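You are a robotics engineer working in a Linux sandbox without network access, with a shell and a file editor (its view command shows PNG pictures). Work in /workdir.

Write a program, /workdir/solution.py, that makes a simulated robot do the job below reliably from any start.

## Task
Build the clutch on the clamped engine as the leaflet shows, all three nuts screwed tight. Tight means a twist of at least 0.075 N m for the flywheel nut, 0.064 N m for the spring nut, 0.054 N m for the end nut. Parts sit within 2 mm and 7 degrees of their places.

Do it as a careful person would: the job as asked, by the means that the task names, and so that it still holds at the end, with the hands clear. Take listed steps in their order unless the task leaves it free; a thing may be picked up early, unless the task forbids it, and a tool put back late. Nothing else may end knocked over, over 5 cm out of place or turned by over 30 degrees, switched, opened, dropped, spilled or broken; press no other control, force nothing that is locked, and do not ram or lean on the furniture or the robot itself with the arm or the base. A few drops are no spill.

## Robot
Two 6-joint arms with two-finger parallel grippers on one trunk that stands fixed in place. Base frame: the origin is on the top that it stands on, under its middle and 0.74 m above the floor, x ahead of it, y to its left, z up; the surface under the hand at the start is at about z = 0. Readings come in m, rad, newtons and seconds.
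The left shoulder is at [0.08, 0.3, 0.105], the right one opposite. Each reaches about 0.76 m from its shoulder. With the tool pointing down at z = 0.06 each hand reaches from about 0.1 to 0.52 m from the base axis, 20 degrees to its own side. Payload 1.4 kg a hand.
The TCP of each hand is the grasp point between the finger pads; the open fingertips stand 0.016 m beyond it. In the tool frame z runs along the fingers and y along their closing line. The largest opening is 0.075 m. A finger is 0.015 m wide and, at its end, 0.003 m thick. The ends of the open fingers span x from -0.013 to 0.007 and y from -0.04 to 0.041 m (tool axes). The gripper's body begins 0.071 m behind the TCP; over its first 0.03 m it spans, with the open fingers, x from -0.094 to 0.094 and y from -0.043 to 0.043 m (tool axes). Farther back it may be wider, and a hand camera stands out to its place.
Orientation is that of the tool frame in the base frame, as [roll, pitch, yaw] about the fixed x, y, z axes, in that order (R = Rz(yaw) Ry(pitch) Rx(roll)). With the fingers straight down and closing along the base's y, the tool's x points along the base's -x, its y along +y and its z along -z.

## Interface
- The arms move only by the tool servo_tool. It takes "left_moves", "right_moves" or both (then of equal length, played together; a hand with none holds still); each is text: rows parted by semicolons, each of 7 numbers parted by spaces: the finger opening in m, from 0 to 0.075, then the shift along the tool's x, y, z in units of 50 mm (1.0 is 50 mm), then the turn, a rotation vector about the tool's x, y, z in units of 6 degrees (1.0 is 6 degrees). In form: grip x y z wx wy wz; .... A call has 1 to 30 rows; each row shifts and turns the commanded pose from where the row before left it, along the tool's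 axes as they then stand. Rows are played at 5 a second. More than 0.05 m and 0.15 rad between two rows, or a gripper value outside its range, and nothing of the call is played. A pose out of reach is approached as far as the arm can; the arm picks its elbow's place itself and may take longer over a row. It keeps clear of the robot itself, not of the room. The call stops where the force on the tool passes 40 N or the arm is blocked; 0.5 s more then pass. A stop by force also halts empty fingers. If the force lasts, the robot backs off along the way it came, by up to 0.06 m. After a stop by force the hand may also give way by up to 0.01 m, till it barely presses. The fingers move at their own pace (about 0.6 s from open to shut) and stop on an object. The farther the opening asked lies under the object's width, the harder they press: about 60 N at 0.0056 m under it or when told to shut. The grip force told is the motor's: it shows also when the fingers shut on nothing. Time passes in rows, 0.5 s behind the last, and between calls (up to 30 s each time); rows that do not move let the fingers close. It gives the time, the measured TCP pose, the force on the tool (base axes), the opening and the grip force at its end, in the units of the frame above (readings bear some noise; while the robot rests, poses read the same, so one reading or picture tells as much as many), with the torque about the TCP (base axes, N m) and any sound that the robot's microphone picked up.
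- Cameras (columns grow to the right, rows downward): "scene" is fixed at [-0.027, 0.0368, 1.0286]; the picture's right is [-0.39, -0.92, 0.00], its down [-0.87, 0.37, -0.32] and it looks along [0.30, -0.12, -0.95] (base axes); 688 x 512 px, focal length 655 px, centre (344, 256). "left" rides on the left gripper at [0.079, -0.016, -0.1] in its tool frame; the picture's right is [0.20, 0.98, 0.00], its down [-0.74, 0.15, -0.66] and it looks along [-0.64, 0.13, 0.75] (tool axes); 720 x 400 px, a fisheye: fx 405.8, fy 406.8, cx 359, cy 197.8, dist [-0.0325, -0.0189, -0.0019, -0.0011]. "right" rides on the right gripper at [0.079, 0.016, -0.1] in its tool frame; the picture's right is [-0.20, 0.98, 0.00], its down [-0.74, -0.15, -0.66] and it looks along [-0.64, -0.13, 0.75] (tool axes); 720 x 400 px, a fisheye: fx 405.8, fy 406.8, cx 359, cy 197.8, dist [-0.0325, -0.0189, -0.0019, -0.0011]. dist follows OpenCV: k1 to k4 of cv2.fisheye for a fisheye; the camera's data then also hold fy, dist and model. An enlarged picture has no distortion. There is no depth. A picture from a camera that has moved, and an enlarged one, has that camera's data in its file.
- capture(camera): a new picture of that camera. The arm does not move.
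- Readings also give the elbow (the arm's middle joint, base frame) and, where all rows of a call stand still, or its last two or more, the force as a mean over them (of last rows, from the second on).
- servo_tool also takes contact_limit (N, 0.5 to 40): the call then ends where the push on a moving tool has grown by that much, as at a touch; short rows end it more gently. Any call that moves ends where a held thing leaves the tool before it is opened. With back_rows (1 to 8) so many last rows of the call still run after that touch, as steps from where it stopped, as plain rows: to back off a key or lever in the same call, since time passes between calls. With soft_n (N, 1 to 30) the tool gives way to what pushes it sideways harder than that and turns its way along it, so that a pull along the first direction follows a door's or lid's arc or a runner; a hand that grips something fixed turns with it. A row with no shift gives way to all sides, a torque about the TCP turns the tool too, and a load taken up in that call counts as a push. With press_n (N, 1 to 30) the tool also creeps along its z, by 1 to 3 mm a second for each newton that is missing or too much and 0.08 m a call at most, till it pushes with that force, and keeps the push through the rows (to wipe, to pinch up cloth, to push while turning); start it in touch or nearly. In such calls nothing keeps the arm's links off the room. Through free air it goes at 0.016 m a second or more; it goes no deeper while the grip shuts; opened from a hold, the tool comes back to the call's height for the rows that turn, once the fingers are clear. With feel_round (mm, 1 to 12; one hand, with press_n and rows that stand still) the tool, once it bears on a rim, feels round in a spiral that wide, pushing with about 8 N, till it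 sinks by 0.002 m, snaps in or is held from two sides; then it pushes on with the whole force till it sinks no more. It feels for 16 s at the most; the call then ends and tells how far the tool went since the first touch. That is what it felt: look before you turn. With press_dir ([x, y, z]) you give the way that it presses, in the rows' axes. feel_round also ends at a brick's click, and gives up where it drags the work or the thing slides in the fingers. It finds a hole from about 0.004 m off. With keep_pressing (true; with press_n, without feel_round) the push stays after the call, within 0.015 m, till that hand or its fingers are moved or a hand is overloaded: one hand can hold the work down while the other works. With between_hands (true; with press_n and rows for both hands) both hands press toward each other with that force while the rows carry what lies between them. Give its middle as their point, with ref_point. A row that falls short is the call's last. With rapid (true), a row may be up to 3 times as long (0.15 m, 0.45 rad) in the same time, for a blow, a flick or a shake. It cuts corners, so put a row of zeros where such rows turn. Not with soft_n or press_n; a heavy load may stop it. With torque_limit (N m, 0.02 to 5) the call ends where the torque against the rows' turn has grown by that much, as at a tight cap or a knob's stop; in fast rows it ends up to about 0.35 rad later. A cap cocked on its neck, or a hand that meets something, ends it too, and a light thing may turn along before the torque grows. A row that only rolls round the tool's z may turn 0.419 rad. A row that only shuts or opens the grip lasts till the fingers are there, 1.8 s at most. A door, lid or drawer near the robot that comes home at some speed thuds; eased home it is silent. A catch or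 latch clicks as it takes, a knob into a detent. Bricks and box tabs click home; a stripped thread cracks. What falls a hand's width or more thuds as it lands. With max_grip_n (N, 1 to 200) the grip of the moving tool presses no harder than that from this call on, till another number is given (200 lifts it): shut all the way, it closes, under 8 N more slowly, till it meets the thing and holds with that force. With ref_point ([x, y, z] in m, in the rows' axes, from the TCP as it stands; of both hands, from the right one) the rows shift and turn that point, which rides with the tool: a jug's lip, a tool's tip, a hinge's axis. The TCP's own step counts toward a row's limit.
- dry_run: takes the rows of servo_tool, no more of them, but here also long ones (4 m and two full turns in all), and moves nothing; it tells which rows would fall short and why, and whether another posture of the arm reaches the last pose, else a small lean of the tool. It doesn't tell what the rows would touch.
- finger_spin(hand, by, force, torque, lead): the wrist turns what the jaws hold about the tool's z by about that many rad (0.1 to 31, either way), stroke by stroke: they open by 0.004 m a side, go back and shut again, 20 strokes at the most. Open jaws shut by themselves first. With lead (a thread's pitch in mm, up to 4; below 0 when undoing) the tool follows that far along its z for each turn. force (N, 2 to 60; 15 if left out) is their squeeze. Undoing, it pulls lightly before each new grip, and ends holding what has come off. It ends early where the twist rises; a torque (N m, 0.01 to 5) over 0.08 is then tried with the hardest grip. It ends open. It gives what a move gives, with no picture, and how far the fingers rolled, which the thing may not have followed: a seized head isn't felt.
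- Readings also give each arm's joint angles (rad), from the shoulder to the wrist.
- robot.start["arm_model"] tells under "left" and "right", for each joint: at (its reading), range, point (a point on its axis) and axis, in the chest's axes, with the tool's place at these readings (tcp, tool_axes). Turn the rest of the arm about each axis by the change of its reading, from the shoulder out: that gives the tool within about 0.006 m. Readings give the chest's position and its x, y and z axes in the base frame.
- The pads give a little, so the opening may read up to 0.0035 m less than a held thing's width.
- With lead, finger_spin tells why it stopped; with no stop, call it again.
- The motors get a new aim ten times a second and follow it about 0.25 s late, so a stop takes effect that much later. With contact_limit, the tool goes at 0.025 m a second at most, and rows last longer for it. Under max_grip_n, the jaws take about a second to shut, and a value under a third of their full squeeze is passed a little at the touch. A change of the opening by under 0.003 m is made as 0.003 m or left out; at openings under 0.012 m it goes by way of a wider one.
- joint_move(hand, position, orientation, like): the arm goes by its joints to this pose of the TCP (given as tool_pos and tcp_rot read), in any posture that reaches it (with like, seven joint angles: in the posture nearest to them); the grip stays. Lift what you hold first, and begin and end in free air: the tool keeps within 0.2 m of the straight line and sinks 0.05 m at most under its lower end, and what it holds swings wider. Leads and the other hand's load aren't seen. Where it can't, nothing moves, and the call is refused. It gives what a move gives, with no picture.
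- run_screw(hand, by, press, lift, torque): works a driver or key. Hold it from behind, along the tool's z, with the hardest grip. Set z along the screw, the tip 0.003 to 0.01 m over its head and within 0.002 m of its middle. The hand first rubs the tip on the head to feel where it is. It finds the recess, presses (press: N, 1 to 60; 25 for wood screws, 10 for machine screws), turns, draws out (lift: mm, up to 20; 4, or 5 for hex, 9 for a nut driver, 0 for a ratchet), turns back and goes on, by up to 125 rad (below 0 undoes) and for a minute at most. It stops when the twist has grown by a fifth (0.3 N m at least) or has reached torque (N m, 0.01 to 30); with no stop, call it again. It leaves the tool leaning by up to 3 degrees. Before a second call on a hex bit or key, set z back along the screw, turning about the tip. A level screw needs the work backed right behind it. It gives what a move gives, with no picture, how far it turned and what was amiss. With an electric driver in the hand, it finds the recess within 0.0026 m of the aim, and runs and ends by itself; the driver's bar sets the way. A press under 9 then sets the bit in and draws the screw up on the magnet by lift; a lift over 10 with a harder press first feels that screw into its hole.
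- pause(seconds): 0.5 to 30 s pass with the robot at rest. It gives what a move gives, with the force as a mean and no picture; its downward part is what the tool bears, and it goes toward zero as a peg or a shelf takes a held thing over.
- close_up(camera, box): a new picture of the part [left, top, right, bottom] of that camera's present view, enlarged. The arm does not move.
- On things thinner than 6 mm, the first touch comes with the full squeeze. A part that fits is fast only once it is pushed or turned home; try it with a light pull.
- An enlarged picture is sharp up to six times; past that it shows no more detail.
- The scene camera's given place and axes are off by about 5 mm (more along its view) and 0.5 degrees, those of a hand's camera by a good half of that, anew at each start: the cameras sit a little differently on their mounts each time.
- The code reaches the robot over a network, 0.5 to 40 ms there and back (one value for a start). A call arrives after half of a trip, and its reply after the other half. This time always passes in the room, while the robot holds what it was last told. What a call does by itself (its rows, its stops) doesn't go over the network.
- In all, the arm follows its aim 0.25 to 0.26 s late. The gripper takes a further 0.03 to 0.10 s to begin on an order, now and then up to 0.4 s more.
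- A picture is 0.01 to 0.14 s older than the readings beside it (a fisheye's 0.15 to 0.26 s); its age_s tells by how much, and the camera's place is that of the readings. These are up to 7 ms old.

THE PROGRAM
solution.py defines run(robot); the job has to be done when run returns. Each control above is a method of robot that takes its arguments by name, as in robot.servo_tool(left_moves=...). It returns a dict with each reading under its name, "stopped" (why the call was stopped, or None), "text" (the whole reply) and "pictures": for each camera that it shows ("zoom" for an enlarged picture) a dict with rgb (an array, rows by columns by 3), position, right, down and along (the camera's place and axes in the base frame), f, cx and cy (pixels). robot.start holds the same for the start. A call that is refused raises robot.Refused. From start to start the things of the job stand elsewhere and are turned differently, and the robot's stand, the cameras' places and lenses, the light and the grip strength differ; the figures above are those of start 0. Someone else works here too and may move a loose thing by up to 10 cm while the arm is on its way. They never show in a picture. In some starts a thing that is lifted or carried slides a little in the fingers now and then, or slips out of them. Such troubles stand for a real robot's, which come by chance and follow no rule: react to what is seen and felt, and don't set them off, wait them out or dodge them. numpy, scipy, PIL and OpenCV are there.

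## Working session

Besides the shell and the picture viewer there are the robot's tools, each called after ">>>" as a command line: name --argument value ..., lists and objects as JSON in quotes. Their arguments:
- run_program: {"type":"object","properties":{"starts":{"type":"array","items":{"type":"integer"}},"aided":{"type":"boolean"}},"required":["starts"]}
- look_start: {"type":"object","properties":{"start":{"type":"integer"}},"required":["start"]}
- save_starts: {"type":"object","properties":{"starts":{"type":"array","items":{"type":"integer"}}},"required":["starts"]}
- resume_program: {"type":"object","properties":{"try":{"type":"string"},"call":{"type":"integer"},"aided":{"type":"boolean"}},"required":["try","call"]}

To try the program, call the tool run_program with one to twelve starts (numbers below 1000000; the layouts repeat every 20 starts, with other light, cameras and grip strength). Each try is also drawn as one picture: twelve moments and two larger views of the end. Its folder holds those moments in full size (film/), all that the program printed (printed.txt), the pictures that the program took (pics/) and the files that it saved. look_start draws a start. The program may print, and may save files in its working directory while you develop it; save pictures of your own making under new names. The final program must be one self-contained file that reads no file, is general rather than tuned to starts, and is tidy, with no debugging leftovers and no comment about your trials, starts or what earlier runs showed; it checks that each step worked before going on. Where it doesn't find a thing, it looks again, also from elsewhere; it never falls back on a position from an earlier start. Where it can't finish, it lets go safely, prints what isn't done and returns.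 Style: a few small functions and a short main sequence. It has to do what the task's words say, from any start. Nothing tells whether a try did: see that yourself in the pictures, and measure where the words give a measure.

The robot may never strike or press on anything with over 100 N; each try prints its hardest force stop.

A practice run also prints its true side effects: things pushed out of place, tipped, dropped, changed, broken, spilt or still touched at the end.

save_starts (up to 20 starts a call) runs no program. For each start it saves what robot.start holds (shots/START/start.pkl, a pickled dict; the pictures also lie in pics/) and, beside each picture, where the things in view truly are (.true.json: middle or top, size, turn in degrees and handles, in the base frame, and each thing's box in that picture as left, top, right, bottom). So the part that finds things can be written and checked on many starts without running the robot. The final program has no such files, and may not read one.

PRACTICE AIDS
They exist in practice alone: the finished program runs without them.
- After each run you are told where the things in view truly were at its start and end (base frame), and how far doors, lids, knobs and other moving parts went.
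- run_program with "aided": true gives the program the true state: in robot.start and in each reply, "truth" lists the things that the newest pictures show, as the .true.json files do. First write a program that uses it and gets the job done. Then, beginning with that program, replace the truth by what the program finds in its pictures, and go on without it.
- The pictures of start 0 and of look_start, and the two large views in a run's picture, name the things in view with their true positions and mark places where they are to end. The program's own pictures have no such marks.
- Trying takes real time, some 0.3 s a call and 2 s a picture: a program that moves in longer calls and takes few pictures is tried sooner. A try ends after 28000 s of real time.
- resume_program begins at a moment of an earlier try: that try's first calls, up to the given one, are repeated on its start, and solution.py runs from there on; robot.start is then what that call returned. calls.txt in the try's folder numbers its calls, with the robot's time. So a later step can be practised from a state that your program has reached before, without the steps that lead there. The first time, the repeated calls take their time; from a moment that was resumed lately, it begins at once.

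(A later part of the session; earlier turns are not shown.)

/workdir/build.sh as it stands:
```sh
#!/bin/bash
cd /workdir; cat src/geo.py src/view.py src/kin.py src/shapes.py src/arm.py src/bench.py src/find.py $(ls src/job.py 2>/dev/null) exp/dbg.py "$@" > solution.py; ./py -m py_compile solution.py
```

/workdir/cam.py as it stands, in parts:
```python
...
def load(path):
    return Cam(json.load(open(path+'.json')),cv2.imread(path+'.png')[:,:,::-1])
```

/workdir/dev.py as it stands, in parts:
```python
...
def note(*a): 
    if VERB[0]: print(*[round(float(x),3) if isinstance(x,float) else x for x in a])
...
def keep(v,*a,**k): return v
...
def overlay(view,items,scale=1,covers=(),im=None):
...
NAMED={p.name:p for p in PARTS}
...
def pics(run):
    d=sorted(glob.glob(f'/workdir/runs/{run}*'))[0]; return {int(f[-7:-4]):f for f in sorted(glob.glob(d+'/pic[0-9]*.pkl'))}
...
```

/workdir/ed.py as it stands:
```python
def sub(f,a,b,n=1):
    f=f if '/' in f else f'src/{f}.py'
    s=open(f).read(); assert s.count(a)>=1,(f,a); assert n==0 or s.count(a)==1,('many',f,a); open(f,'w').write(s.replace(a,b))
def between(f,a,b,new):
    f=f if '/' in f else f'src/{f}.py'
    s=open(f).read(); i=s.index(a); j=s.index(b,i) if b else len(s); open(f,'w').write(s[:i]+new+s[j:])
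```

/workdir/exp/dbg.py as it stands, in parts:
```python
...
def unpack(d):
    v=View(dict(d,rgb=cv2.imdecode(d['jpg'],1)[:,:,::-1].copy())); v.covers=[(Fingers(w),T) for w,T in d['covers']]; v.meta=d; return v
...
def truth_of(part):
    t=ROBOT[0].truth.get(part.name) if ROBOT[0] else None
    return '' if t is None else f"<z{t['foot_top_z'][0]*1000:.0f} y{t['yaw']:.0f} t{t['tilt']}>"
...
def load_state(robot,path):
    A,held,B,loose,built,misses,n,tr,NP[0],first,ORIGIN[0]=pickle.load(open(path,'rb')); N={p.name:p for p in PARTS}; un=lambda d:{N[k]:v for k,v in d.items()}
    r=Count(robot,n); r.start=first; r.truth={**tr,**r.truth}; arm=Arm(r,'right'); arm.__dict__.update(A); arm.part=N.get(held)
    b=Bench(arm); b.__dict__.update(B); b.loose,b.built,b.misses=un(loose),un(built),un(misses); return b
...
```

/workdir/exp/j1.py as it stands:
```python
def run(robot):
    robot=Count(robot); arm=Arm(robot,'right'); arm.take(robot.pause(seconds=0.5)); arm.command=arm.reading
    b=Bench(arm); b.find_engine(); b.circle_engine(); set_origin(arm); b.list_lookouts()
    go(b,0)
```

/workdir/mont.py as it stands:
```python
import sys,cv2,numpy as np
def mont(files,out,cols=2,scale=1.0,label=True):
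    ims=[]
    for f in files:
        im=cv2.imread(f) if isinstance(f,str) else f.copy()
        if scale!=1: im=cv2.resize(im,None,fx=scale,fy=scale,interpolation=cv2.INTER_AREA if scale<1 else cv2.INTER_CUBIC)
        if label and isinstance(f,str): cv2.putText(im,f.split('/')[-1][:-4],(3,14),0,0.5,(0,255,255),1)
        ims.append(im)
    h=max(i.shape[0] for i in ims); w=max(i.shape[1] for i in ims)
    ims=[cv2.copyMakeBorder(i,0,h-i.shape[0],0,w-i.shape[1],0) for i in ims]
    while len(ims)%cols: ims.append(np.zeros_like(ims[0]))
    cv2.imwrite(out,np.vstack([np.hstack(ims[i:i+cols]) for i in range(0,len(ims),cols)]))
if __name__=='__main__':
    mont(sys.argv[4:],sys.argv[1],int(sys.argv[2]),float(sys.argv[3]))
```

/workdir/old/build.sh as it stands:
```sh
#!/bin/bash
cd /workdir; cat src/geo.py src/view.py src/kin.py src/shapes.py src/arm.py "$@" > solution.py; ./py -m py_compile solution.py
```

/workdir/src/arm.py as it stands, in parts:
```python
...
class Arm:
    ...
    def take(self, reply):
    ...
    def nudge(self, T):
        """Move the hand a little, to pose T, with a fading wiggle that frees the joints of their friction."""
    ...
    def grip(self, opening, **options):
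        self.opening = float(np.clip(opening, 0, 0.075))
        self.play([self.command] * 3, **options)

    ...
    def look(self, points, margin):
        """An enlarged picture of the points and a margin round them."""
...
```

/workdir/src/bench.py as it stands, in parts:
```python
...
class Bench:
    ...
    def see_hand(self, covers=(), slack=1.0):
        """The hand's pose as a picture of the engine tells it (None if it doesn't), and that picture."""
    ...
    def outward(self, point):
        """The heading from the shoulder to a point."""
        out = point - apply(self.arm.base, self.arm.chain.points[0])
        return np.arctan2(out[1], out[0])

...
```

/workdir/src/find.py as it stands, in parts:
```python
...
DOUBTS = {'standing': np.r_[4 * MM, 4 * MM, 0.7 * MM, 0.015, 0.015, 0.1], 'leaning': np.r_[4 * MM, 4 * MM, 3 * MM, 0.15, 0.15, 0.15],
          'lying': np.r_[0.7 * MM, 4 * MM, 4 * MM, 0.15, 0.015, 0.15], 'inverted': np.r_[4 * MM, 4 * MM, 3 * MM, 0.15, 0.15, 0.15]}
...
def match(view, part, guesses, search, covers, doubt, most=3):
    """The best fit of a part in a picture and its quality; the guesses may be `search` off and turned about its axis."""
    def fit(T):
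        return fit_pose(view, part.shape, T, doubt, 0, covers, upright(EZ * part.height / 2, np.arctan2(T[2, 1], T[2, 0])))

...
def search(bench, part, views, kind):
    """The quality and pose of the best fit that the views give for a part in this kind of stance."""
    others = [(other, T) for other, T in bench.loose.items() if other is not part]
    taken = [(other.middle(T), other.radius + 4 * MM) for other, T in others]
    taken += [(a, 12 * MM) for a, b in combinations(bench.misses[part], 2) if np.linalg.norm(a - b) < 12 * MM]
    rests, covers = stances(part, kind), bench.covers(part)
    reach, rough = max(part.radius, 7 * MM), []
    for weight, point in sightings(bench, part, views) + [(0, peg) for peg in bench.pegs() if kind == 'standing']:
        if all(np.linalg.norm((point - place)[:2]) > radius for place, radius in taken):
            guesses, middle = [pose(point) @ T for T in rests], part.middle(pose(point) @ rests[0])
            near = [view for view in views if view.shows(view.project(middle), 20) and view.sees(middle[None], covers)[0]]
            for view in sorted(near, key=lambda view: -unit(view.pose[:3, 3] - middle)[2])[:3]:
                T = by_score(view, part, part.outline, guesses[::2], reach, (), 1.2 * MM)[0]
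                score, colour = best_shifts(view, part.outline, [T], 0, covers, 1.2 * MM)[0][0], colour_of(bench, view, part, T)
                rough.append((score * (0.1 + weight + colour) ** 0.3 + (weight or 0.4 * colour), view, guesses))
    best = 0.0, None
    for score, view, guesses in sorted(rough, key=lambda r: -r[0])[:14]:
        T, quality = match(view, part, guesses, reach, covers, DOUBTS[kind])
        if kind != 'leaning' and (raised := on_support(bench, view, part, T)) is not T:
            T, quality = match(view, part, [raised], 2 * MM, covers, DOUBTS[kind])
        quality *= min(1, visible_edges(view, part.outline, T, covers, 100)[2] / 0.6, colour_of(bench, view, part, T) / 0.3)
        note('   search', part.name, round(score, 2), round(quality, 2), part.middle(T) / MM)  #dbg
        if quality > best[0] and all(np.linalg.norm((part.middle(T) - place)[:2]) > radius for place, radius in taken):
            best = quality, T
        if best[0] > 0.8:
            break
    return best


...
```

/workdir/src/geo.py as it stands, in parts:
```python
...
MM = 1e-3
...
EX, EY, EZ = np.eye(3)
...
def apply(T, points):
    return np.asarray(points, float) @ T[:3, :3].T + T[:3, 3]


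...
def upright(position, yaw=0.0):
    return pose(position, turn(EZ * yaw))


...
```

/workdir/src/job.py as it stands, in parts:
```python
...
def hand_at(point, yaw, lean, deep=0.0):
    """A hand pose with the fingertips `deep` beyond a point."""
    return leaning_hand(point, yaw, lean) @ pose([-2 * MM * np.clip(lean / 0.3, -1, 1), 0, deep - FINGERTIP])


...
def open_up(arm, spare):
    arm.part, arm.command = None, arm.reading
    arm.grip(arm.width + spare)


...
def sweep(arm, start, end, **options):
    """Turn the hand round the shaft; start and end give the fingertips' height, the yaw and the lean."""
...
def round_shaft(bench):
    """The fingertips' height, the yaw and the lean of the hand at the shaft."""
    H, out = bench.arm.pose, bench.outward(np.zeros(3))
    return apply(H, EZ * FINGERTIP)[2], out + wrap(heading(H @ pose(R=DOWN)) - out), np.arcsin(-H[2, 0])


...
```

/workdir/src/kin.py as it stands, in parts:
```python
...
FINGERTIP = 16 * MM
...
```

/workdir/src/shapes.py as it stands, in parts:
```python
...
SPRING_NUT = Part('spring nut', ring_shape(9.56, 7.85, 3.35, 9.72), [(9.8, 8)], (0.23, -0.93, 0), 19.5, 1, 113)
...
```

```bash
cd /workdir; cat > /tmp/e.py <<'E'
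from ed import *
sub('find',"            T, quality = match(view, part, [raised], 2 * MM, covers, DOUBTS[kind])\n","            T, quality = max((T, quality - 0.1), match(view, part, [raised], 2 * MM, covers, DOUBTS[kind]), key=lambda fit: fit[1])\n")
E
./py /tmp/e.py; ./build.sh exp/j1.py; free -m | head -2; df -h /workdir | tail -1
```

```text
               total        used        free      shared  buff/cache   available
Mem:            3984         364        3423          13         432        3619
/dev/vda        252G  5.1G   77G   7% /
```

>>> run_program --starts '[7,8,10,11,13,14,16]' --aided true

```text
start 7: the program ran to its end; ended at 2368 s after 1231 calls; force stops 0; side effects: none; picture: runs/032_start7/film.png
truly, at the start (base frame, m): brass collet middle [0.16, 0.067, 0.021], turned -61.0 degrees; blue flywheel middle [0.416, -0.092, 0.008], turned 131.0 degrees; pressure plate middle [0.164, 0.015, 0.019], turned 14.0 degrees; yellow clutch shoe middle [0.267, -0.272, 0.02], turned 27.0 degrees; clutch spring middle [0.428, 0.158, 0.005], turned 138.0 degrees; two-speed clutch bell middle [0.152, -0.109, 0.021], turned -124.0 degrees; large pinion middle [0.366, -0.285, 0.021], turned 127.0 degrees; small pinion middle [0.264, 0.023, 0.021], turned 164.0 degrees; flywheel nut middle [0.159, -0.25, 0.007], turned -132.0 degrees; spring nut middle [0.316, -0.279, 0.021], turned -98.0 degrees; end nut middle [0.21, 0.071, 0.022], turned -86.0 degrees; long coil spring middle [0.377, 0.288, 0.034], turned -20.0 degrees; short coil spring middle [0.329, 0.288, 0.032], turned 120.0 degrees; thick spring collar middle [0.377, 0.338, 0.016], turned -90.0 degrees; thin spring collar middle [0.329, 0.338, 0.013], turned -90.0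 degrees; spring cup middle [0.377, 0.388, 0.015], turned -90.0 degrees
truly, at the end (base frame, m): blue flywheel middle [0.284, -0.08, 0.094], turned 149.0 degrees; clutch spring middle [0.285, -0.08, 0.107], turned 137.0 degrees; two-speed clutch bell middle [0.285, -0.08, 0.118], turned -84.0 degrees; large pinion middle [0.285, -0.08, 0.128], turned -144.0 degrees; small pinion middle [0.285, -0.08, 0.135], turned -144.0 degrees; end nut middle [0.285, -0.08, 0.144], turned -98.0 degrees; long coil spring middle [0.377, 0.288, 0.034], turned -20.0 degrees; short coil spring middle [0.329, 0.288, 0.032], turned 120.0 degrees; thick spring collar middle [0.377, 0.338, 0.016], turned -90.0 degrees; thin spring collar middle [0.329, 0.338, 0.013], turned -90.0 degrees; spring cup middle [0.377, 0.388, 0.015], turned -90.0 degrees; short coil spring middle [0.281, 0.288, 0.032], turned 50.0 degrees; spring board middle [0.305, 0.338, 0.011], turned -90.0 degrees; spring cup middle [0.329, 0.388, 0.015], turned -90.0 degrees; thin spring collar middle [0.281, 0.338, 0.013], turned -90.0 degrees; spring cup middle [0.281, 0.388, 0.015], turned -90.0 degrees
Trying again: the flywheel nut is not where it was.
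Trying again: the flywheel nut is not where it was.
Trying again: the flywheel nut is not where it was.
Trying again: something is in the way to the flywheel nut.
Trying again: the spring nut is not tight yet.
Trying again: the spring nut is not tight yet.
Trying again: the spring nut is not tight yet.
Trying again: the spring nut is not tight yet.
Trying again: the spring nut is not tight yet.

start 8: the program ran to its end; ended at 2459 s after 1295 calls; force stops 0; side effects: none; picture: runs/032_start8/film.png
truly, at the start (base frame, m): brass collet middle [0.322, 0.139, 0.021], turned -50.0 degrees; blue flywheel middle [0.413, -0.002, 0.008], turned 58.0 degrees; pressure plate middle [0.335, 0.089, 0.019], turned 25.0 degrees; yellow clutch shoe middle [0.207, -0.265, 0.02], turned 49.0 degrees; clutch spring middle [0.449, -0.064, 0.005], turned -55.0 degrees; two-speed clutch bell middle [0.335, -0.006, 0.025], turned 51.0 degrees; large pinion middle [0.304, -0.24, 0.021], turned 149.0 degrees; small pinion middle [0.432, 0.114, 0.021], turned 175.0 degrees; flywheel nut middle [0.291, -0.173, 0.007], turned -161.0 degrees; spring nut middle [0.255, -0.252, 0.021], turned -76.0 degrees; end nut middle [0.37, 0.152, 0.022], turned -75.0 degrees; short coil spring middle [0.379, 0.288, 0.032], turned 120.0 degrees; long coil spring middle [0.427, 0.288, 0.034], turned -20.0 degrees; short coil spring middle [0.331, 0.288, 0.032], turned 50.0 degrees; thin spring collar middle [0.379, 0.338, 0.013], turned -90.0 degrees; thick spring collar middle [0.427, 0.338, 0.016], turned -90.0 degrees
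truly, at the end (base frame, m): brass collet middle [0.335, -0.08, 0.088], turned -71.0 degrees; blue flywheel middle [0.335, -0.08, 0.094], turned 68.0 degrees; pressure plate middle [0.335, -0.08, 0.095], turned 68.0 degrees; clutch spring middle [0.336, -0.08, 0.107], turned -68.0 degrees; two-speed clutch bell middle [0.335, -0.08, 0.119], turned 34.0 degrees; large pinion middle [0.335, -0.08, 0.129], turned 154.0 degrees; small pinion middle [0.335, -0.08, 0.136], turned 154.0 degrees; end nut middle [0.37, 0.152, 0.022], turned -75.0 degrees; short coil spring middle [0.379, 0.288, 0.032], turned 120.0 degrees; long coil spring middle [0.427, 0.288, 0.034], turned -20.0 degrees; short coil spring middle [0.331, 0.288, 0.032], turned 50.0 degrees; thick spring collar middle [0.427, 0.338, 0.016], turned -90.0 degrees; thin spring collar middle [0.379, 0.338, 0.013], turned -90.0 degrees; spring board middle [0.355, 0.338, 0.011], turned -90.0 degrees; thin spring collar middle [0.331, 0.338, 0.013], turned -90.0 degrees; spring cup middle [0.379, 0.388, 0.015], turned -90.0 degrees
Trying again: the spring nut is not tight yet.
Trying again: the spring nut is not tight yet.
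Trying again: the small pinion is not on the shaft.
Trying again: there is no way to grip the small pinion.
Trying again: there is no way to grip the small pinion.
Trying again: the small pinion is not where it was.
Trying again: there is no way to grip the small pinion.
Trying again: there is no way to grip the small pinion.
Trying again: there is no way to grip the small pinion.
Trying again: the small pinion is not where it was.
Trying again: the small pinion is not where it was.
Trying again: there is no way to grip the small pinion.
Trying again: there is no way to grip the small pinion.
Trying again: there is no way to grip the small pinion.
raceback (most recent call last):
  File "solution.py", line 1860, in go
    install(b,part); save_state(b,f'{i+1:02d}')
    ~~~~~~~^^^^^^^^
  File "solution.py", line 1798, in install
    raise Trouble(f'the {part.name} could not be fitted')
<run_path>.Trouble: the small pinion could not be fitted

start 10: the program ran to its end; ended at 1615 s after 795 calls; force stops 0; side effects: none; picture: runs/032_start10/film.png
truly, at the start (base frame, m): brass collet middle [0.219, 0.137, 0.021], turned -61.0 degrees; blue flywheel middle [0.347, -0.349, 0.008], turned 121.0 degrees; pressure plate middle [0.222, 0.085, 0.019], turned 14.0 degrees; yellow clutch shoe middle [0.275, -0.193, 0.02], turned 46.0 degrees; clutch spring middle [0.433, -0.043, 0.005], turned 20.0 degrees; two-speed clutch bell middle [0.154, -0.095, 0.021], turned 73.0 degrees; large pinion middle [0.374, -0.174, 0.021], turned 146.0 degrees; small pinion middle [0.322, 0.092, 0.021], turned 164.0 degrees; flywheel nut middle [0.186, -0.23, 0.007], turned -168.0 degrees; spring nut middle [0.324, -0.184, 0.021], turned -79.0 degrees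; end nut middle [0.269, 0.14, 0.022], turned -86.0 degrees; long coil spring middle [0.377, 0.288, 0.034], turned -20.0 degrees; short coil spring middle [0.329, 0.288, 0.032], turned 120.0 degrees; thick spring collar middle [0.377, 0.338, 0.016], turned -90.0 degrees; thin spring collar middle [0.329, 0.338, 0.013], turned -90.0 degrees; spring cup middle [0.377, 0.388, 0.015], turned -90.0 degrees
truly, at the end (base frame, m): blue flywheel middle [0.285, -0.08, 0.094], turned 180.0 degrees; clutch spring middle [0.285, -0.08, 0.107], turned 20.0 degrees; two-speed clutch bell middle [0.285, -0.08, 0.117], turned 44.0 degrees; large pinion middle [0.285, -0.08, 0.127], turned 164.0 degrees; small pinion middle [0.286, -0.08, 0.134], turned 164.0 degrees; end nut middle [0.285, -0.08, 0.144], turned -102.0 degrees; long coil spring middle [0.377, 0.288, 0.034], turned -20.0 degrees; short coil spring middle [0.329, 0.288, 0.032], turned 120.0 degrees; thick spring collar middle [0.377, 0.338, 0.016], turned -90.0 degrees; thin spring collar middle [0.329, 0.338, 0.013], turned -90.0 degrees; spring cup middle [0.377, 0.388, 0.015], turned -90.0 degrees; short coil spring middle [0.281, 0.288, 0.032], turned 50.0 degrees; spring board middle [0.305, 0.338, 0.011], turned -90.0 degrees; spring cup middle [0.329, 0.388, 0.015], turned -90.0 degrees; thin spring collar middle [0.281, 0.338, 0.013], turned -90.0 degrees; spring cup middle [0.281, 0.388, 0.015], turned -90.0 degrees
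Trying again: the flywheel nut is not where it was.

start 11: the program ran to its end; ended at 1509 s after 774 calls; force stops 0; side effects: none; picture: runs/032_start11/film.png
truly, at the start (base frame, m): brass collet middle [0.275, 0.102, 0.021], turned -48.0 degrees; blue flywheel middle [0.232, -0.407, 0.008], turned 102.0 degrees; pressure plate middle [0.29, 0.052, 0.019], turned 27.0 degrees; yellow clutch shoe middle [0.206, -0.277, 0.02], turned 9.0 degrees; clutch spring middle [0.467, -0.042, 0.005], turned -141.0 degrees; two-speed clutch bell middle [0.411, -0.24, 0.021], turned 53.0 degrees; large pinion middle [0.296, -0.321, 0.021], turned 109.0 degrees; small pinion middle [0.386, 0.082, 0.021], turned 177.0 degrees; flywheel nut middle [0.487, -0.242, 0.007], turned -21.0 degrees; spring nut middle [0.251, -0.299, 0.021], turned -116.0 degrees; end nut middle [0.323, 0.117, 0.022], turned -73.0 degrees; short coil spring middle [0.379, 0.238, 0.032], turned 120.0 degrees; long coil spring middle [0.427, 0.238, 0.034], turned -20.0 degrees; thin spring collar middle [0.379, 0.288, 0.013], turned -90.0 degrees; thick spring collar middle [0.427, 0.288, 0.016], turned -90.0 degrees; spring cup middle [0.379, 0.338, 0.015], turned -90.0 degrees
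truly, at the end (base frame, m): brass collet middle [0.335, -0.13, 0.088], turned -73.0 degrees; blue flywheel middle [0.334, -0.13, 0.094], turned -118.0 degrees; pressure plate middle [0.336, -0.13, 0.1], turned 69.0 degrees; yellow clutch shoe middle [0.206, -0.277, 0.02], turned 9.0 degrees; clutch spring middle [0.467, -0.042, 0.005], turned -141.0 degrees; two-speed clutch bell middle [0.411, -0.24, 0.021], turned 53.0 degrees; large pinion middle [0.296, -0.321, 0.021], turned 109.0 degrees; small pinion middle [0.386, 0.082, 0.021], turned 177.0 degrees; flywheel nut middle [0.335, -0.13, 0.103], turned -161.0 degrees; spring nut middle [0.251, -0.299, 0.021], turned -116.0 degrees; end nut middle [0.323, 0.117, 0.022], turned -73.0 degrees; short coil spring middle [0.379, 0.238, 0.032], turned 120.0 degrees; long coil spring middle [0.427, 0.238, 0.034], turned -20.0 degrees; thin spring collar middle [0.379, 0.288, 0.013], turned -90.0 degrees; thick spring collar middle [0.427, 0.288, 0.016], turned -90.0 degrees; spring cup middle [0.379, 0.338, 0.015], turned -90.0 degrees
Trying again: the pressure plate is not on the shaft.
Trying again: the pressure plate is not where it was.
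Trying again: the pressure plate is not where it was.
Trying again: the pressure plate is not where it was.
Trying again: the pressure plate is not where it was.
Trying again: there is no way to grip the pressure plate.
Trying again: the pressure plate is not where it was.
Trying again: there is no way to grip the pressure plate.
Trying again: there is nowhere left to look from.
Trying again: there is nowhere left to look from.
Trying again: there is nowhere left to look from.
Trying again: there is nowhere left to look from.
ceback (most recent call last):
  File "solution.py", line 1860, in go
    install(b,part); save_state(b,f'{i+1:02d}')
    ~~~~~~~^^^^^^^^
  File "solution.py", line 1798, in install
    raise Trouble(f'the {part.name} could not be fitted')
<run_path>.Trouble: the pressure plate could not be fitted

start 13: the program ran to its end; ended at 1554 s after 772 calls; force stops 0; side effects: none; picture: runs/032_start13/film.png
truly, at the start (base frame, m): brass collet middle [0.303, 0.084, 0.021], turned -90.0 degrees; blue flywheel middle [0.408, -0.404, 0.008], turned 88.0 degrees; pressure plate middle [0.281, 0.037, 0.019], turned -15.0 degrees; yellow clutch shoe middle [0.203, -0.276, 0.02], turned 25.0 degrees; clutch spring middle [0.099, -0.022, 0.005], turned 138.0 degrees; two-speed clutch bell middle [0.374, -0.076, 0.029], turned -2.0 degrees; large pinion middle [0.302, -0.294, 0.021], turned 124.0 degrees; small pinion middle [0.372, -0.005, 0.021], turned 135.0 degrees; flywheel nut middle [0.343, -0.206, 0.007], turned -92.0 degrees; spring nut middle [0.253, -0.285, 0.021], turned -101.0 degrees; end nut middle [0.348, 0.064, 0.022], turned -115.0 degrees; thin spring collar middle [0.379, 0.288, 0.013], turned -90.0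 degrees; thick spring collar middle [0.427, 0.288, 0.016], turned -90.0 degrees; short coil spring middle [0.379, 0.238, 0.032], turned 120.0 degrees; long coil spring middle [0.427, 0.238, 0.034], turned -20.0 degrees; spring cup middle [0.379, 0.338, 0.015], turned -90.0 degrees
truly, at the end (base frame, m): brass collet middle [0.335, -0.13, 0.088], turned -117.0 degrees; blue flywheel middle [0.335, -0.13, 0.094], turned 136.0 degrees; pressure plate middle [0.335, -0.13, 0.095], turned -44.0 degrees; two-speed clutch bell middle [0.335, -0.13, 0.117], turned -59.0 degrees; large pinion middle [0.335, -0.13, 0.127], turned -179.0 degrees; small pinion middle [0.335, -0.13, 0.134], turned 121.0 degrees; end nut middle [0.335, -0.13, 0.144], turned -143.0 degrees; thick spring collar middle [0.427, 0.288, 0.016], turned -90.0 degrees; thin spring collar middle [0.379, 0.288, 0.013], turned -90.0 degrees; short coil spring middle [0.379, 0.238, 0.032], turned 120.0 degrees; long coil spring middle [0.427, 0.238, 0.034], turned -20.0 degrees; spring cup middle [0.379, 0.338, 0.015], turned -90.0 degrees; spring cup middle [0.427, 0.338, 0.015], turned -90.0 degrees; spring board middle [0.355, 0.288, 0.011], turned -90.0 degrees; thin spring collar middle [0.331, 0.288, 0.013], turned -90.0 degrees; short coil spring middle [0.331, 0.238, 0.032], turned 50.0 degrees

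start 14: the program ran to its end; ended at 1532 s after 743 calls; force stops 0; side effects: none; picture: runs/032_start14/film.png
truly, at the start (base frame, m): brass collet middle [0.191, 0.066, 0.021], turned -61.0 degrees; blue flywheel middle [0.213, -0.197, 0.008], turned 75.0 degrees; pressure plate middle [0.195, 0.014, 0.019], turned 14.0 degrees; yellow clutch shoe middle [0.329, -0.306, 0.02], turned 34.0 degrees; clutch spring middle [0.254, 0.172, 0.005], turned 159.0 degrees; two-speed clutch bell middle [0.371, 0.072, 0.021], turned -99.0 degrees; large pinion middle [0.429, -0.308, 0.021], turned 134.0 degrees; small pinion middle [0.295, 0.021, 0.021], turned 164.0 degrees; flywheel nut middle [0.329, -0.05, 0.007], turned 85.0 degrees; spring nut middle [0.379, -0.307, 0.021], turned -91.0 degrees; end nut middle [0.241, 0.07, 0.022], turned -86.0 degrees; short coil spring middle [0.379, 0.238, 0.032], turned 120.0 degrees; thin spring collar middle [0.379, 0.288, 0.013], turned -90.0 degrees; long coil spring middle [0.427, 0.238, 0.034], turned -20.0 degrees; thick spring collar middle [0.427, 0.288, 0.016], turned -90.0 degrees; spring cup middle [0.379, 0.338, 0.015], turned -90.0 degrees
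truly, at the end (base frame, m): blue flywheel middle [0.335, -0.13, 0.094], turned 88.0 degrees; clutch spring middle [0.334, -0.13, 0.107], turned 130.0 degrees; two-speed clutch bell middle [0.335, -0.13, 0.117], turned -119.0 degrees; large pinion middle [0.335, -0.13, 0.127], turned -179.0 degrees; small pinion middle [0.336, -0.13, 0.134], turned 121.0 degrees; end nut middle [0.335, -0.13, 0.144], turned -116.0 degrees; short coil spring middle [0.379, 0.238, 0.032], turned 120.0 degrees; long coil spring middle [0.427, 0.238, 0.034], turned -20.0 degrees; thin spring collar middle [0.379, 0.288, 0.013], turned -90.0 degrees; thick spring collar middle [0.427, 0.288, 0.016], turned -90.0 degrees; spring cup middle [0.379, 0.338, 0.015], turned -90.0 degrees; spring cup middle [0.427, 0.338, 0.015], turned -90.0 degrees; spring board middle [0.355, 0.288, 0.011], turned -90.0 degrees; short coil spring middle [0.331, 0.238, 0.032], turned 50.0 degrees; thin spring collar middle [0.331, 0.288, 0.013], turned -90.0 degrees; spring cup middle [0.331, 0.338, 0.015], turned -90.0 degrees

start 16: the program ran to its end; ended at 1549 s after 736 calls; force stops 0; side effects: none; picture: runs/032_start16/film.png
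truly, at the start (base frame, m): brass collet middle [0.34, 0.068, 0.021], turned -68.0 degrees; blue flywheel middle [0.371, -0.108, 0.013], turned -140.0 degrees; pressure plate middle [0.337, 0.016, 0.019], turned 7.0 degrees; yellow clutch shoe middle [0.32, -0.354, 0.02], turned 41.0 degrees; clutch spring middle [0.22, -0.146, 0.005], turned 107.0 degrees; two-speed clutch bell middle [0.128, -0.01, 0.021], turned -104.0 degrees; large pinion middle [0.419, -0.344, 0.021], turned 141.0 degrees; small pinion middle [0.437, 0.01, 0.021], turned 157.0 degrees; spring nut middle [0.369, -0.349, 0.021], turned -84.0 degrees; end nut middle [0.39, 0.065, 0.022], turned -93.0 degrees; spring cup middle [0.379, 0.288, 0.015], turned -90.0 degrees; spring cup middle [0.427, 0.288, 0.015], turned -90.0 degrees; thin spring collar middle [0.379, 0.238, 0.013], turned -90.0 degrees; thick spring collar middle [0.427, 0.238, 0.016], turned -90.0 degrees; spring cup middle [0.331, 0.288, 0.015], turned -90.0 degrees; spring board middle [0.355, 0.238, 0.011], turned -90.0 degrees
truly, at the end (base frame, m): brass collet middle [0.335, -0.18, 0.088], turned -104.0 degrees; blue flywheel middle [0.336, -0.18, 0.094], turned -171.0 degrees; pressure plate middle [0.335, -0.18, 0.095], turned 9.0 degrees; two-speed clutch bell middle [0.335, -0.18, 0.117], turned -157.0 degrees; large pinion middle [0.335, -0.18, 0.127], turned 143.0 degrees; small pinion middle [0.335, -0.18, 0.134], turned 143.0 degrees; end nut middle [0.335, -0.18, 0.144], turned -118.0 degrees; spring cup middle [0.379, 0.288, 0.015], turned -90.0 degrees; spring cup middle [0.427, 0.288, 0.015], turned -90.0 degrees; thin spring collar middle [0.379, 0.238, 0.013], turned -90.0 degrees; thick spring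 collar middle [0.427, 0.238, 0.016], turned -90.0 degrees; spring cup middle [0.331, 0.288, 0.015], turned -90.0 degrees; spring board middle [0.355, 0.238, 0.011], turned -90.0 degrees; thin spring collar middle [0.331, 0.238, 0.013], turned -90.0 degrees; short coil spring middle [0.379, 0.188, 0.032], turned 120.0 degrees; long coil spring middle [0.427, 0.188, 0.034], turned -20.0 degrees
```

```bash
cd /workdir; f(){ grep -v "search\|lookout\|found\|chart" | sed 's/right joints allow.*//; s/the commanded pose now.*//' | cut -c1-150; }; sed -n '/STATE 05/,/STATE 08/p' runs/032_start8/log.txt | f | grep -v "engine\|inspect" | head -70
```

```text
[342 696] STATE 05 call 342 real 507 cpu 66
[344 700] clutch spring grip 0.96 lean 8 open 0.034 [0.   0.   0.06]
[355 720]   at [ 0.1   0.19 -1.15 -0.07  0.2  -0.12] [-3.  -2.6  0.1]
[359 726]   held 0.81 [-1.06 -0.67  0.65  0.73  2.02 -0.  ] y -0.13 0.017 <err 2.2 2.5 -2.4 yaw 0 z50 t0>
[363 733]   held 0.86 [-0.87 -0.51  0.95  0.62  0.71 -0.  ] y -0.12 0.017 <err 2.8 2.5 -2.3 yaw 0 z150 t0>
[364 733]   off [ 0.87 -0.56 -2.53 -0.17  0.46  0.1 ] <err 3.8 2.4 -3.6 yaw 0 z150 t0>
[365 734]   pressed 0 138.9 135.7 [ 0.4 -0.8 -0.3] <err 3.5 2.3 -3.8 yaw 0 z139 t0>
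[366 737]   pressed 0 115.5 111.2 [1.8 1.8 2.3] <err 3.6 2.4 -4.3 yaw 0 z115 t0>
[369 739]   held 0.75 [-0.88 -0.49  0.97  0.82  0.8  -0.  ] y -0.12 0.017 <err 2.1 1.5 -3.1 yaw 0 z116 t0>
[370 739]   off [ 0.1  -0.32 -2.94 -0.34  0.15 -0.2 ] <err 3.1 1.7 -3.9 yaw 0 z116 t0>
[371 740]   pressed 0 106.0 108.6 [2.  1.6 2.1] <err 3.0 2.2 -3.9 yaw 0 z112 t0>
[373 747]   pressed 0.5 106.0 108.5 [-2.3 -1.6 -1.7] <err 3.5 1.3 -4.0 yaw 0 z112 t1>
[375 753]   pressed 1.0 106.0 108.4 [-4.1 -4.1 -2.1] <err 2.5 2.2 -4.1 yaw 0 z112 t2>
[376 754]   pressed 0 102.0 108.4 [-0.3  0.3  2.3] <err 3.0 1.9 -4.1 yaw 0 z112 t2>
[378 760]   pressed 0.5 102.0 108.2 [1.4 1.8 4.6] <err 2.9 2.1 -4.4 yaw 0 z112 t2>
[380 766]   pressed 1.0 102.0 108.0 [-0.5  0.1  2.5] <err 3.3 2.4 -3.5 yaw 0 z112 t2>
[384 769]   on shaft clutch spring 0.7 0.58 [  2.03   1.05 100.19  -0.63   1.44  -6.55] z 102.5 <err -1.0 0.0 1.0 yaw 0 z102 t0>
[384 769] STATE 06 call 384 real 552 cpu 70
[388 772] spring nut grip 0.74 lean 11 open 0.036 [0.   0.   0.04]
[400 793]   at [-0.   -0.49  0.48  0.13  0.07 -0.04] [1.5 0.6 1.1]
[404 798]   held 0.93 [ 0.42 -0.1   0.19  0.89  0.03  0.  ] y 0.17 0.019 <err 1.5 -0.2 -0.9 yaw 0 z54 t1>
[408 807]   held 0.97 [-0.69 -0.06  0.34 -0.84  5.44  0.01] y 0.24 0.019 <err 0.8 1.0 0.0 yaw 0 z147 t6>
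[409 807]   off [-1.11 -1.81 -0.5  -1.45  5.37 -0.2 ] <err 1.0 0.1 -0.1 yaw 0 z147 t6>
[412 811]   off [-1.45  1.01  0.78  0.26  0.15  0.02] <err 0.3 0.3 0.2 yaw 0 z149 t1>
[415 814]   off [ 0.03  0.79  0.56  0.14 -0.14  0.05] <err 0.7 0.7 -0.0 yaw 0 z149 t1>
[417 816]   off [ 0.34  0.5  -0.4   0.02 -0.05 -0.02] <err 1.1 0.6 0.0 yaw 0 z148 t1>
[420 820]   pressed 0 138.9 137.5 [0.3 0.2 0.6] <err 0.5 0.3 -0.5 yaw 0 z138 t1>
[421 822]   pressed 0 117.8 118.2 [2.2 2.3 2.4] <err 0.5 0.7 0.2 yaw 0 z118 t0>
[425 825]   on shaft spring nut 0.86 0.52 [  0.78   0.4  117.77   0.14  -0.03  23.52] z 118.4 <err 0.0 0.0 0.4 yaw 0 z118 t0>
[430 844]   stroke 1.7 0 25 0.096 None 0.019 26.4 yaw -97 <z118 y110 t0>
[436 862]   stroke 1.7 0 25 0.096 None 0.019 22.0 yaw -96 <z117 y-83 t0>
[442 882]   stroke 1.7 0 25 0.096 None 0.019 21.2 yaw -97 <z117 y86 t0>
[448 902]   stroke 1.7 0 25 0.096 None 0.019 21.7 yaw -97 <z117 y-109 t0>
[454 925]   stroke 1.7 0 25 0.096 None 0.019 21.4 yaw -97 <z116 y60 t0>
[458 936]   STOP stopped in row 1 (right hand): the held thing left the tool; the commanded pose is now the measured one 
[460 944]   STOP stopped in row 20 (right hand): the torque grew by the amount asked; the commanded pose is now the measured one 
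[460 944]   stroke 1.7 0 25 0.096 row 20 0.005 24.1 yaw -28 <z116 y35 t0>
[466 958]   STOP stopped in row 8 (right hand): the torque grew by the amount asked; the commanded pose is now the measured one 
[466 958]   stroke 1.7 0 25 0.096 row 8  0.005 28.4 yaw 53 <z116 y32 t0>
[470 961]   on shaft spring nut 0.79 0.94 [  0.36   0.27 115.72  -0.09   0.22  23.51] z 116.2 <err 0.0 0.0 0.2 yaw 0 z116 t0>
[470 961] TROUBLE the spring nut is not tight yet <z116 y28 t0>
[475 966]   on shaft spring nut 0.63 0.88 [  0.49   0.29 115.44   0.02  -0.06  23.5 ] z 116.3 <err 0.0 0.0 0.3 yaw 0 z116 t0>
[480 985]   stroke 1.7 0 25 0.096 None 0.019 26.8 yaw -97 <z116 y-164 t0>
[486 1005]   STOP stopped in row 19 (right hand): the torque grew by the amount asked; the commanded pose is now the measured one 
[486 1005]   stroke 1.7 0 25 0.096 row 19 0.005 28.1 yaw -28 <z116 y167 t0>
[492 1022]   STOP stopped in row 16 (right hand): the torque grew by the amount asked; the commanded pose is now the measured one 
[492 1022]   stroke 1.7 0 25 0.096 row 16 0.005 27.4 yaw 3 <z115 y150 t0>
[496 1024]   on shaft spring nut 0.86 0.95 [  0.52   0.35 115.07  -0.38   0.11  23.51] z 115.8 <err 0.0 0.0 0.8 yaw 0 z115 t0>
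[496 1024] TROUBLE the spring nut is not tight yet <z115 y150 t0>
[501 1029]   on shaft spring nut 0.73 0.88 [  0.19   0.02 115.47  -0.95  -0.03  23.55] z 115.7 <err 0.0 0.0 0.7 yaw 0 z115 t0>
[506 1048]   stroke 1.7 0 25 0.096 None 0.019 27.5 yaw -97 <z115 y-43 t0>
[512 1068]   STOP stopped in row 15 (right hand): the torque grew by the amount asked; the commanded pose is now the measured one 
[512 1068]   stroke 1.7 0 25 0.096 row 15 0.005 28.0 yaw 2 <z115 y-43 t0>
[518 1085]   STOP stopped in row 24 (right hand): the torque grew by the amount asked; the commanded pose is now the measured one 
[518 1085]   stroke 1.7 0 25 0.096 row 24 0.005 27.3 yaw -58 <z115 y-94 t0>
[522 1089]   on shaft spring nut 0.83 0.93 [  0.62   0.51 114.21   0.29   0.26  23.56] z 115.1 <err 0.0 0.0 0.1 yaw 0 z115 t0>
[522 1089] STATE 07 call 522 real 713 cpu 76
[524 1092] two-speed clutch bell grip 0.79 lean 12 open 0.048 [0.   0.   0.05]
[537 1111]   at [ 0.04 -0.53  0.23  0.09 -0.01  0.22] [2.8 4.1 1.9]
[541 1117]   held 0.84 [ 0.14 -0.2   0.21 -0.15 -0.21  0.12] y 0.22 0.031 <err 0.5 -0.2 0.7 yaw 3 z44 t18>
[545 1125]   held 0.82 [ 0.3  -0.46 -1.42 -1.4  -0.67  3.47] y 0.28 0.031 <err 0.2 -0.7 -0.2 yaw 0 z146 t1>
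[546 1125]   off [-0.03  0.46 -2.1  -1.08 -0.34  3.68] <err 0.2 -0.3 0.3 yaw 1 z146 t1>
[549 1128]   off [ 0.3   0.19 -0.46  0.08 -0.17 -0.26] <err 0.8 0.2 -0.1 yaw 1 z148 t0>
[550 1130]   pressed 0 138.9 136.8 [2.2 2.8 2.8] <err 0.6 -0.1 -0.2 yaw 1 z137 t0>
[551 1134]   pressed 0 95.6 97.4 [1.6 2.1 2.6] <err -0.2 0.5 -0.6 yaw 1 z97 t0>
[555 1136]   on shaft two-speed clutch bell 0.76 0.6 [ 0.74 -0.14 97.22 -0.13 -0.24 98.52] z 97.5 <err 0.0 0.0 -0.5 yaw 1 z97 t0>
[555 1136] STATE 08 call 555 real 746 cpu 82
```

```bash
cd /workdir; f(){ grep -v "search\|lookout\|found\|chart" | sed 's/right joints allow.*//; s/the commanded pose now.*//' | cut -c1-150; }; sed -n '/STATE 03/,/TROUBLE/p' runs/032_start11/log.txt | f | head -50; grep "on shaft blue" runs/032_start11/log.txt
```

```text
[273 571] STATE 03 call 273 real 414 cpu 49
[275 576] pressure plate grip 0.91 lean 21 open 0.043 [0.   0.   0.04]
[278 583]   inspect 0.89 0.8 [ 0.22 -0.26  0.55  0.25  0.57  0.26] <err 0.0 1.1 -0.9 yaw 0 z17 t0>
[282 587]   inspect 0.87 0.8 [ 0.2   0.02  0.12  0.01 -0.19 -0.11] <err 0.2 1.2 -0.8 yaw 0 z17 t0>
[285 592]   at [ 0.44  0.33 -0.3   0.07  0.13  0.03] [-1.2 -1.2 -1.2]
[289 597]   held 0.89 [-0.36  0.8   0.41  1.8  -0.04  0.3 ] y 0.25 0.026 <err -0.8 1.0 -0.8 yaw 1 z52 t2>
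[293 606]   held 0.88 [-0.25  0.08  0.16  1.93  0.01  0.04] y 0.28 0.026 <err -0.7 0.4 0.7 yaw 0 z145 t2>
[294 606]   engine 0.93 [ 0.48 -0.36  0.06  0.24 -0.07  0.01]
[294 606]   off [ 0.12 -0.51 -2.33 -0.2  -0.13  0.17] <err -0.5 -0.1 0.5 yaw 0 z145 t2>
[295 608]   pressed 0 138.9 138.0 [1.4 0.5 1.1] <err -0.5 0.2 0.4 yaw 0 z137 t2>
[296 611]   pressed 0 105.5 104.0 [2.2 0.1 1.5] <err -0.1 0.1 0.4 yaw 0 z103 t2>
[299 613]   held 0.82 [ 0.51 -0.07 -0.34  2.07 -0.19 -7.46] y 0.17 0.026 <err 0.2 1.1 -0.1 yaw -7 z103 t2>
[300 613]   engine 0.9 [ 0.08 -0.41 -0.67 -0.11  0.15  0.13]
[300 613]   off [-0.62  0.4  -1.45  0.29  0.04 -7.68] <err 0.4 0.6 0.5 yaw -7 z103 t2>
[303 617]   engine 0.9 [-0.59  0.25  0.63  0.07  0.07 -0.07]
[303 617]   off [ 0.84  0.88  0.85 -0.04 -0.2   0.05] <err 0.6 0.2 -0.3 yaw -8 z106 t2>
[306 620]   engine 0.91 [ 0.04  0.55 -0.22  0.04 -0.05 -0.06]
[306 620]   off [ 0.73 -0.85 -0.11 -0.02 -0.16  0.24] <err 0.1 0.2 -0.2 yaw -8 z105 t2>
[308 622]   engine 0.88 [ 0.27 -0.03  0.11 -0.01  0.02  0.01]
[308 622]   off [-0.18 -0.5   0.06 -0.    0.05 -0.29] <err 0.4 0.6 -0.0 yaw -7 z105 t2>
[310 624]   pressed 0 97.2 100.2 [2.6 1.6 3.7] <err -0.8 0.8 -0.4 yaw -7 z98 t10>
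[312 631]   pressed 0.5 97.2 99.4 [-1.6 -0.1  0. ] <err -0.1 0.7 -0.2 yaw -7 z96 t14>
[315 633]   engine 0.92 [-0.48 -0.07 -0.11 -0.14 -0.12 -0.05]
[316 633]   on shaft pressure plate 0.28 0.59 [ 1.2   1.04 99.94 -0.78 -1.25 36.1 ] z 100.9 <err -1.0 0.0 2.3 yaw -33 z94 t19>
[317 633]   on shaft pressure plate 0.31 0.6 [  0.79   0.19 101.56   1.     0.24  80.97] z 101.9 <err -1.0 0.0 3.3 yaw 12 z94 t19>
[317 633] TROUBLE the pressure plate is not on the shaft <z94 y69 t19>
[131 214]   on shaft blue flywheel 0.84 0.19 [-0.35  0.37 85.93  0.01 -0.15 61.69] z 85.8 <err 1.0 0.0 -0.2 yaw -0 z86 t0>
[273 571]   on shaft blue flywheel 0.66 0.77 [-0.87  0.18 86.34 -0.69  0.45 62.22] z 85.5 <err 1.0 0.0 -0.5 yaw 0 z86 t0>
```

```bash
cd /workdir; cat >> dev.py <<'E'
def at_calls(pairs,out='v/a.png',size=440,cols=3,fit=True):
    ims=[]
    for run,calls in pairs:
        for i,f in pics(run).items():
            m=pickle.load(open(f,'rb'))
            if m.get('call') in calls:
                v=unpack(m); im=overlay(v,[(NAMED[m['name']].shape,m['fit'])] if fit and m.get('fit') is not None else []); im=cv2.resize(im,(size,size*im.shape[0]//im.shape[1]),interpolation=cv2.INTER_AREA)
                cv2.putText(im,f"{run[-2:]} c{m['call']} #{i} {m.get('name','')[-12:]} {m.get('what','')} {m.get('quality',0):.2f}",(3,14),0,0.5,(0,255,255),1); ims.append(im)
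    mont(ims,out,cols)
E
./py -c "
from dev import *
at_calls([('032_start11',(293,299,316)),('032_start8',(470,496,522))])"; grep "stroke\|STOP\|TROUBLE" runs/032_start7/log.txt | sed -n '/19/p' | sed -n '/0.096\|left the/p' | cut -c1-110 | head -40
```

```text
[842 1557]   stroke 1.7 0 25 0.096 None 0.019 22.3 yaw -97 <z118 y113 t0>
[848 1579]   stroke 1.7 0 25 0.096 None 0.019 21.9 yaw -97 <z117 y-81 t0>
[854 1601]   stroke 1.7 0 25 0.096 None 0.019 22.3 yaw -97 <z117 y88 t0>
[880 1654]   stroke 1.7 0 25 0.096 None 0.019 22.3 yaw -97 <z116 y-147 t0>
[906 1713]   stroke 1.7 0 25 0.096 None 0.019 22.3 yaw -97 <z116 y27 t0>
[932 1775]   stroke 1.7 0 25 0.096 None 0.019 21.7 yaw -97 <z116 y-152 t0>
[958 1831]   stroke 1.7 0 25 0.096 None 0.019 22.6 yaw -97 <z115 y-21 t0>
[984 1892]   stroke 1.7 0 25 0.096 None 0.019 22.0 yaw -97 <z115 y154 t0>
[990 1911]   stroke 1.7 0 25 0.096 row 17 0.005 24.6 yaw -6 <z115 y154 t0>
[996 1926]   stroke 1.7 0 25 0.096 row 16 0.005 23.9 yaw -3 <z115 y135 t0>
```

View /workdir/v/a.png

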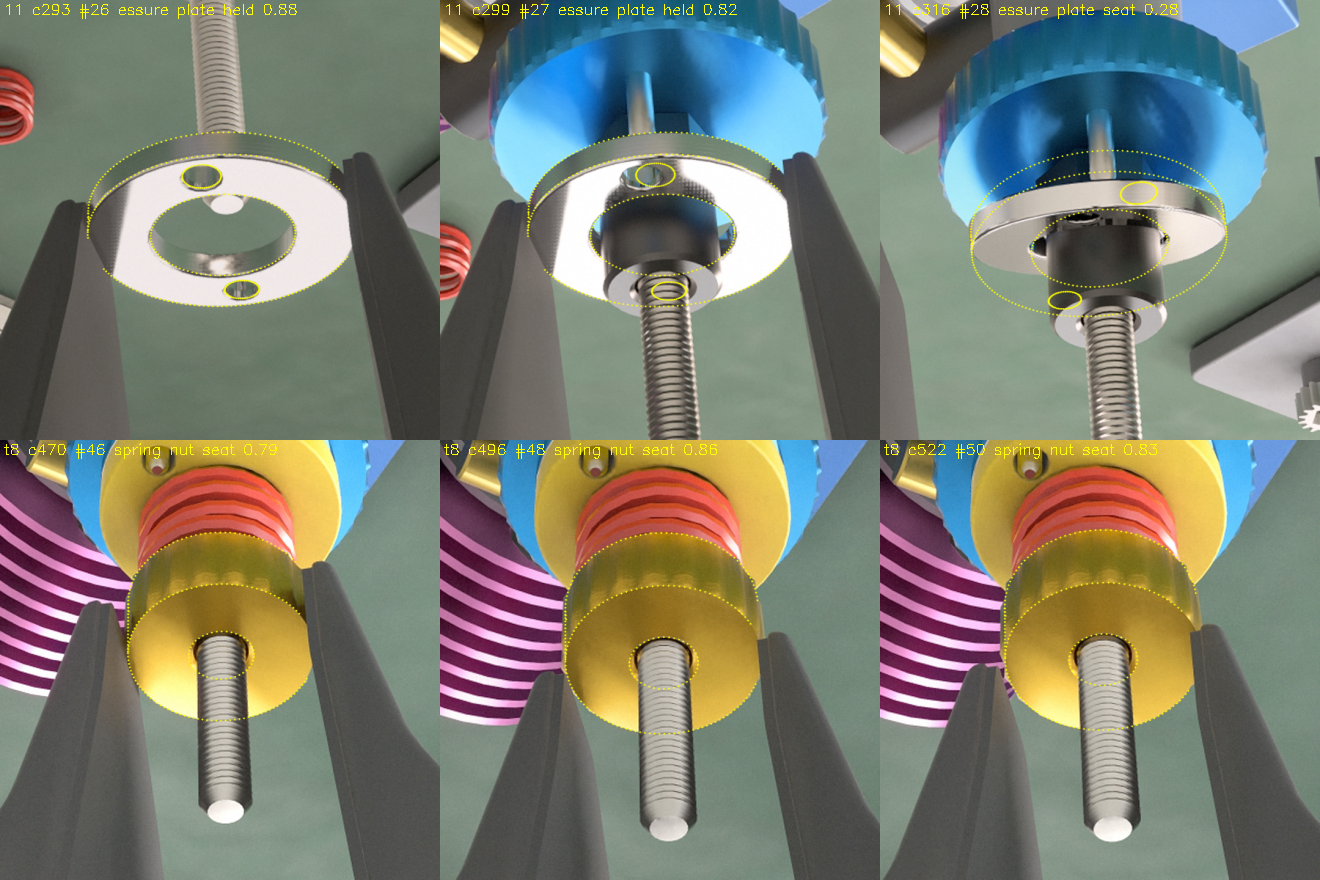

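```bash
cd /workdir; sed -n '452,462p' runs/032_start8/calls.txt | cut -c1-200; sed -n '/STATE 06/,/STATE 07/p' runs/032_start7/log.txt | grep -v "engine\|inspect" | sed 's/right joints allow.*//; s/the commanded pose.*//' | cut -c1-130 | head -32
cat > exp/k2.py <<'E'
def run(robot):
    b=load_state(robot,'/workdir/runs/032_start8/state_06.pkl'); A=b.arm; r=A.robot
    A.take(r.pause(seconds=0.5)); A.command=A.reading; A.opening=A.width; b.loose.pop(SPRING_NUT); b.built[SPRING_NUT]=upright(EZ*0.1162,0)
    out=b.outward(np.zeros(3))
    def snap(tag):
        seen,v=b.see_hand(); note(tag,'model',apply(A.pose,EZ*FINGERTIP)/MM,'seen',None if seen is None else apply(seen,EZ*FINGERTIP)/MM,A.width,A.force,truth_of(SPRING_NUT))
        keep(A.look([EZ*0.11,EZ*0.135],0.02),tag)
    for k in range(4):
        z=0.1182; start=(z,out+1.7,0)
        sweep(A,round_shaft(b),start); A.nudge(hand_at(EZ*z,out+1.7,0)); snap('open')
        A.grip(0,max_grip_n=25); snap('g1'); A.grip(0); snap('g2')
        sweep(A,start,(z-0.0004,out-1.7,0),torque_limit=0.096); snap('end'); open_up(A,14*MM)
E
./build.sh exp/k2.py
```

```text
452 913.7 s servo_tool
453 914.9 s servo_tool
454 925.0 s servo_tool
455 926.4 s servo_tool
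456 932.5 s servo_tool
457 934.0 s servo_tool
458 935.7 s servo_tool
459 936.8 s servo_tool
460 944.5 s servo_tool
461 945.8 s servo_tool
462 950.0 s servo_tool
[800 1488] STATE 06 call 800 real 1312 cpu 483
[802 1492] spring nut grip 0.72 lean 10 open 0.036 [0.   0.   0.04]
[813 1509]   at [-0.22 -0.59 -0.18  0.17  0.   -0.13] [ 0.6 -0.4  0.2]
[817 1514]   held 0.91 [-0.14 -0.34  0.51 -0.01 -0.24  0.  ] y 0.16 0.019 <err 1.1 0.7 -0.3 yaw 0 z55 t0>
[821 1523]   held 0.88 [ 0.05 -0.06 -0.04 -0.59 -0.24  0.  ] y 0.14 0.019 <err 0.5 0.9 0.0 yaw 0 z149 t1>
[822 1523]   off [ 0.14 -0.99  0.75 -0.05 -0.24 -0.1 ] <err 0.8 0.4 0.1 yaw 0 z149 t1>
[825 1526]   off [-0.63  0.22  0.39  0.06  0.09  0.14] <err 0.4 0.7 -0.2 yaw 0 z149 t1>
[827 1528]   off [ 0.54  0.57 -0.13  0.16 -0.03 -0.01] <err 1.0 0.8 -0.7 yaw 0 z149 t0>
[830 1531]   off [ 0.84 -0.18 -0.24 -0.1  -0.02 -0.1 ] <err 0.7 0.5 0.2 yaw 0 z148 t1>
[832 1534]   pressed 0 138.9 136.9 [2.  0.9 1.3] <err 0.0 0.2 -0.1 yaw 0 z137 t1>
[833 1537]   pressed 0 117.8 117.9 [4.1 2.4 3.2] <err -0.1 1.0 -0.1 yaw 0 z118 t0>
[837 1539]   on shaft spring nut 0.84 0.86 [  0.38   0.35 117.95   0.12   0.17  44.52] z 118.5 <err 0.0 0.0 0.5 yaw 0 z118 t0>
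[842 1557]   stroke 1.7 0 25 0.096 None 0.019 22.3 yaw -97 <z118 y113 t0>
[848 1579]   stroke 1.7 0 25 0.096 None 0.019 21.9 yaw -97 <z117 y-81 t0>
[854 1601]   stroke 1.7 0 25 0.096 None 0.019 22.3 yaw -97 <z117 y88 t0>
[858 1612]   STOP stopped in row 1 (right hand): the held thing left the tool; 
[860 1615]   STOP stopped in row 3 (right hand): the torque grew by the amount asked; 
[860 1615]   stroke 1.7 0 25 0.096 row 3  0.005 24.2 yaw 85 <z117 y82 t0>
[866 1628]   STOP stopped in row 16 (right hand): the torque grew by the amount asked; 
[866 1628]   stroke 1.7 0 25 0.096 row 16 0.005 24.8 yaw -4 <z117 y48 t0>
[870 1630]   on shaft spring nut 0.8 0.97 [  0.12   0.16 116.85  -0.45   0.7   44.52] z 117.1 <err 0.0 0.0 0.1 yaw 0 z117 t0>
[870 1630] TROUBLE the spring nut is not tight yet <z117 y49 t0>
[875 1635]   on shaft spring nut 0.75 0.89 [  0.33   0.16 116.57  -0.77  -0.15  44.53] z 117.1 <err 0.0 0.0 0.1 yaw 0 z117 t0>
[880 1654]   stroke 1.7 0 25 0.096 None 0.019 22.3 yaw -97 <z116 y-147 t0>
[886 1674]   STOP stopped in row 16 (right hand): the torque grew by the amount asked; 
[886 1674]   stroke 1.7 0 25 0.096 row 16 0.005 24.6 yaw -4 <z116 y-147 t0>
[892 1684]   STOP stopped in row 3 (right hand): the torque grew by the amount asked; 
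[892 1684]   stroke 1.7 0 25 0.096 row 3  0.005 24.4 yaw 87 <z117 y-112 t0>
[896 1689]   on shaft spring nut 0.84 0.94 [  0.28   0.11 116.31  -0.63   0.3   44.54] z 116.7 <err 0.0 0.0 0.7 yaw 0 z116 t0>
[896 1689] TROUBLE the spring nut is not tight yet <z116 y-132 t0>
[901 1694]   on shaft spring nut 0.73 0.88 [  0.3    0.31 116.02   0.37   0.14  44.53] z 116.7 <err 0.0 0.0 0.7 yaw 0 z116 t0>
[906 1713]   stroke 1.7 0 25 0.096 None 0.019 22.3 yaw -97 <z116 y27 t0>
```

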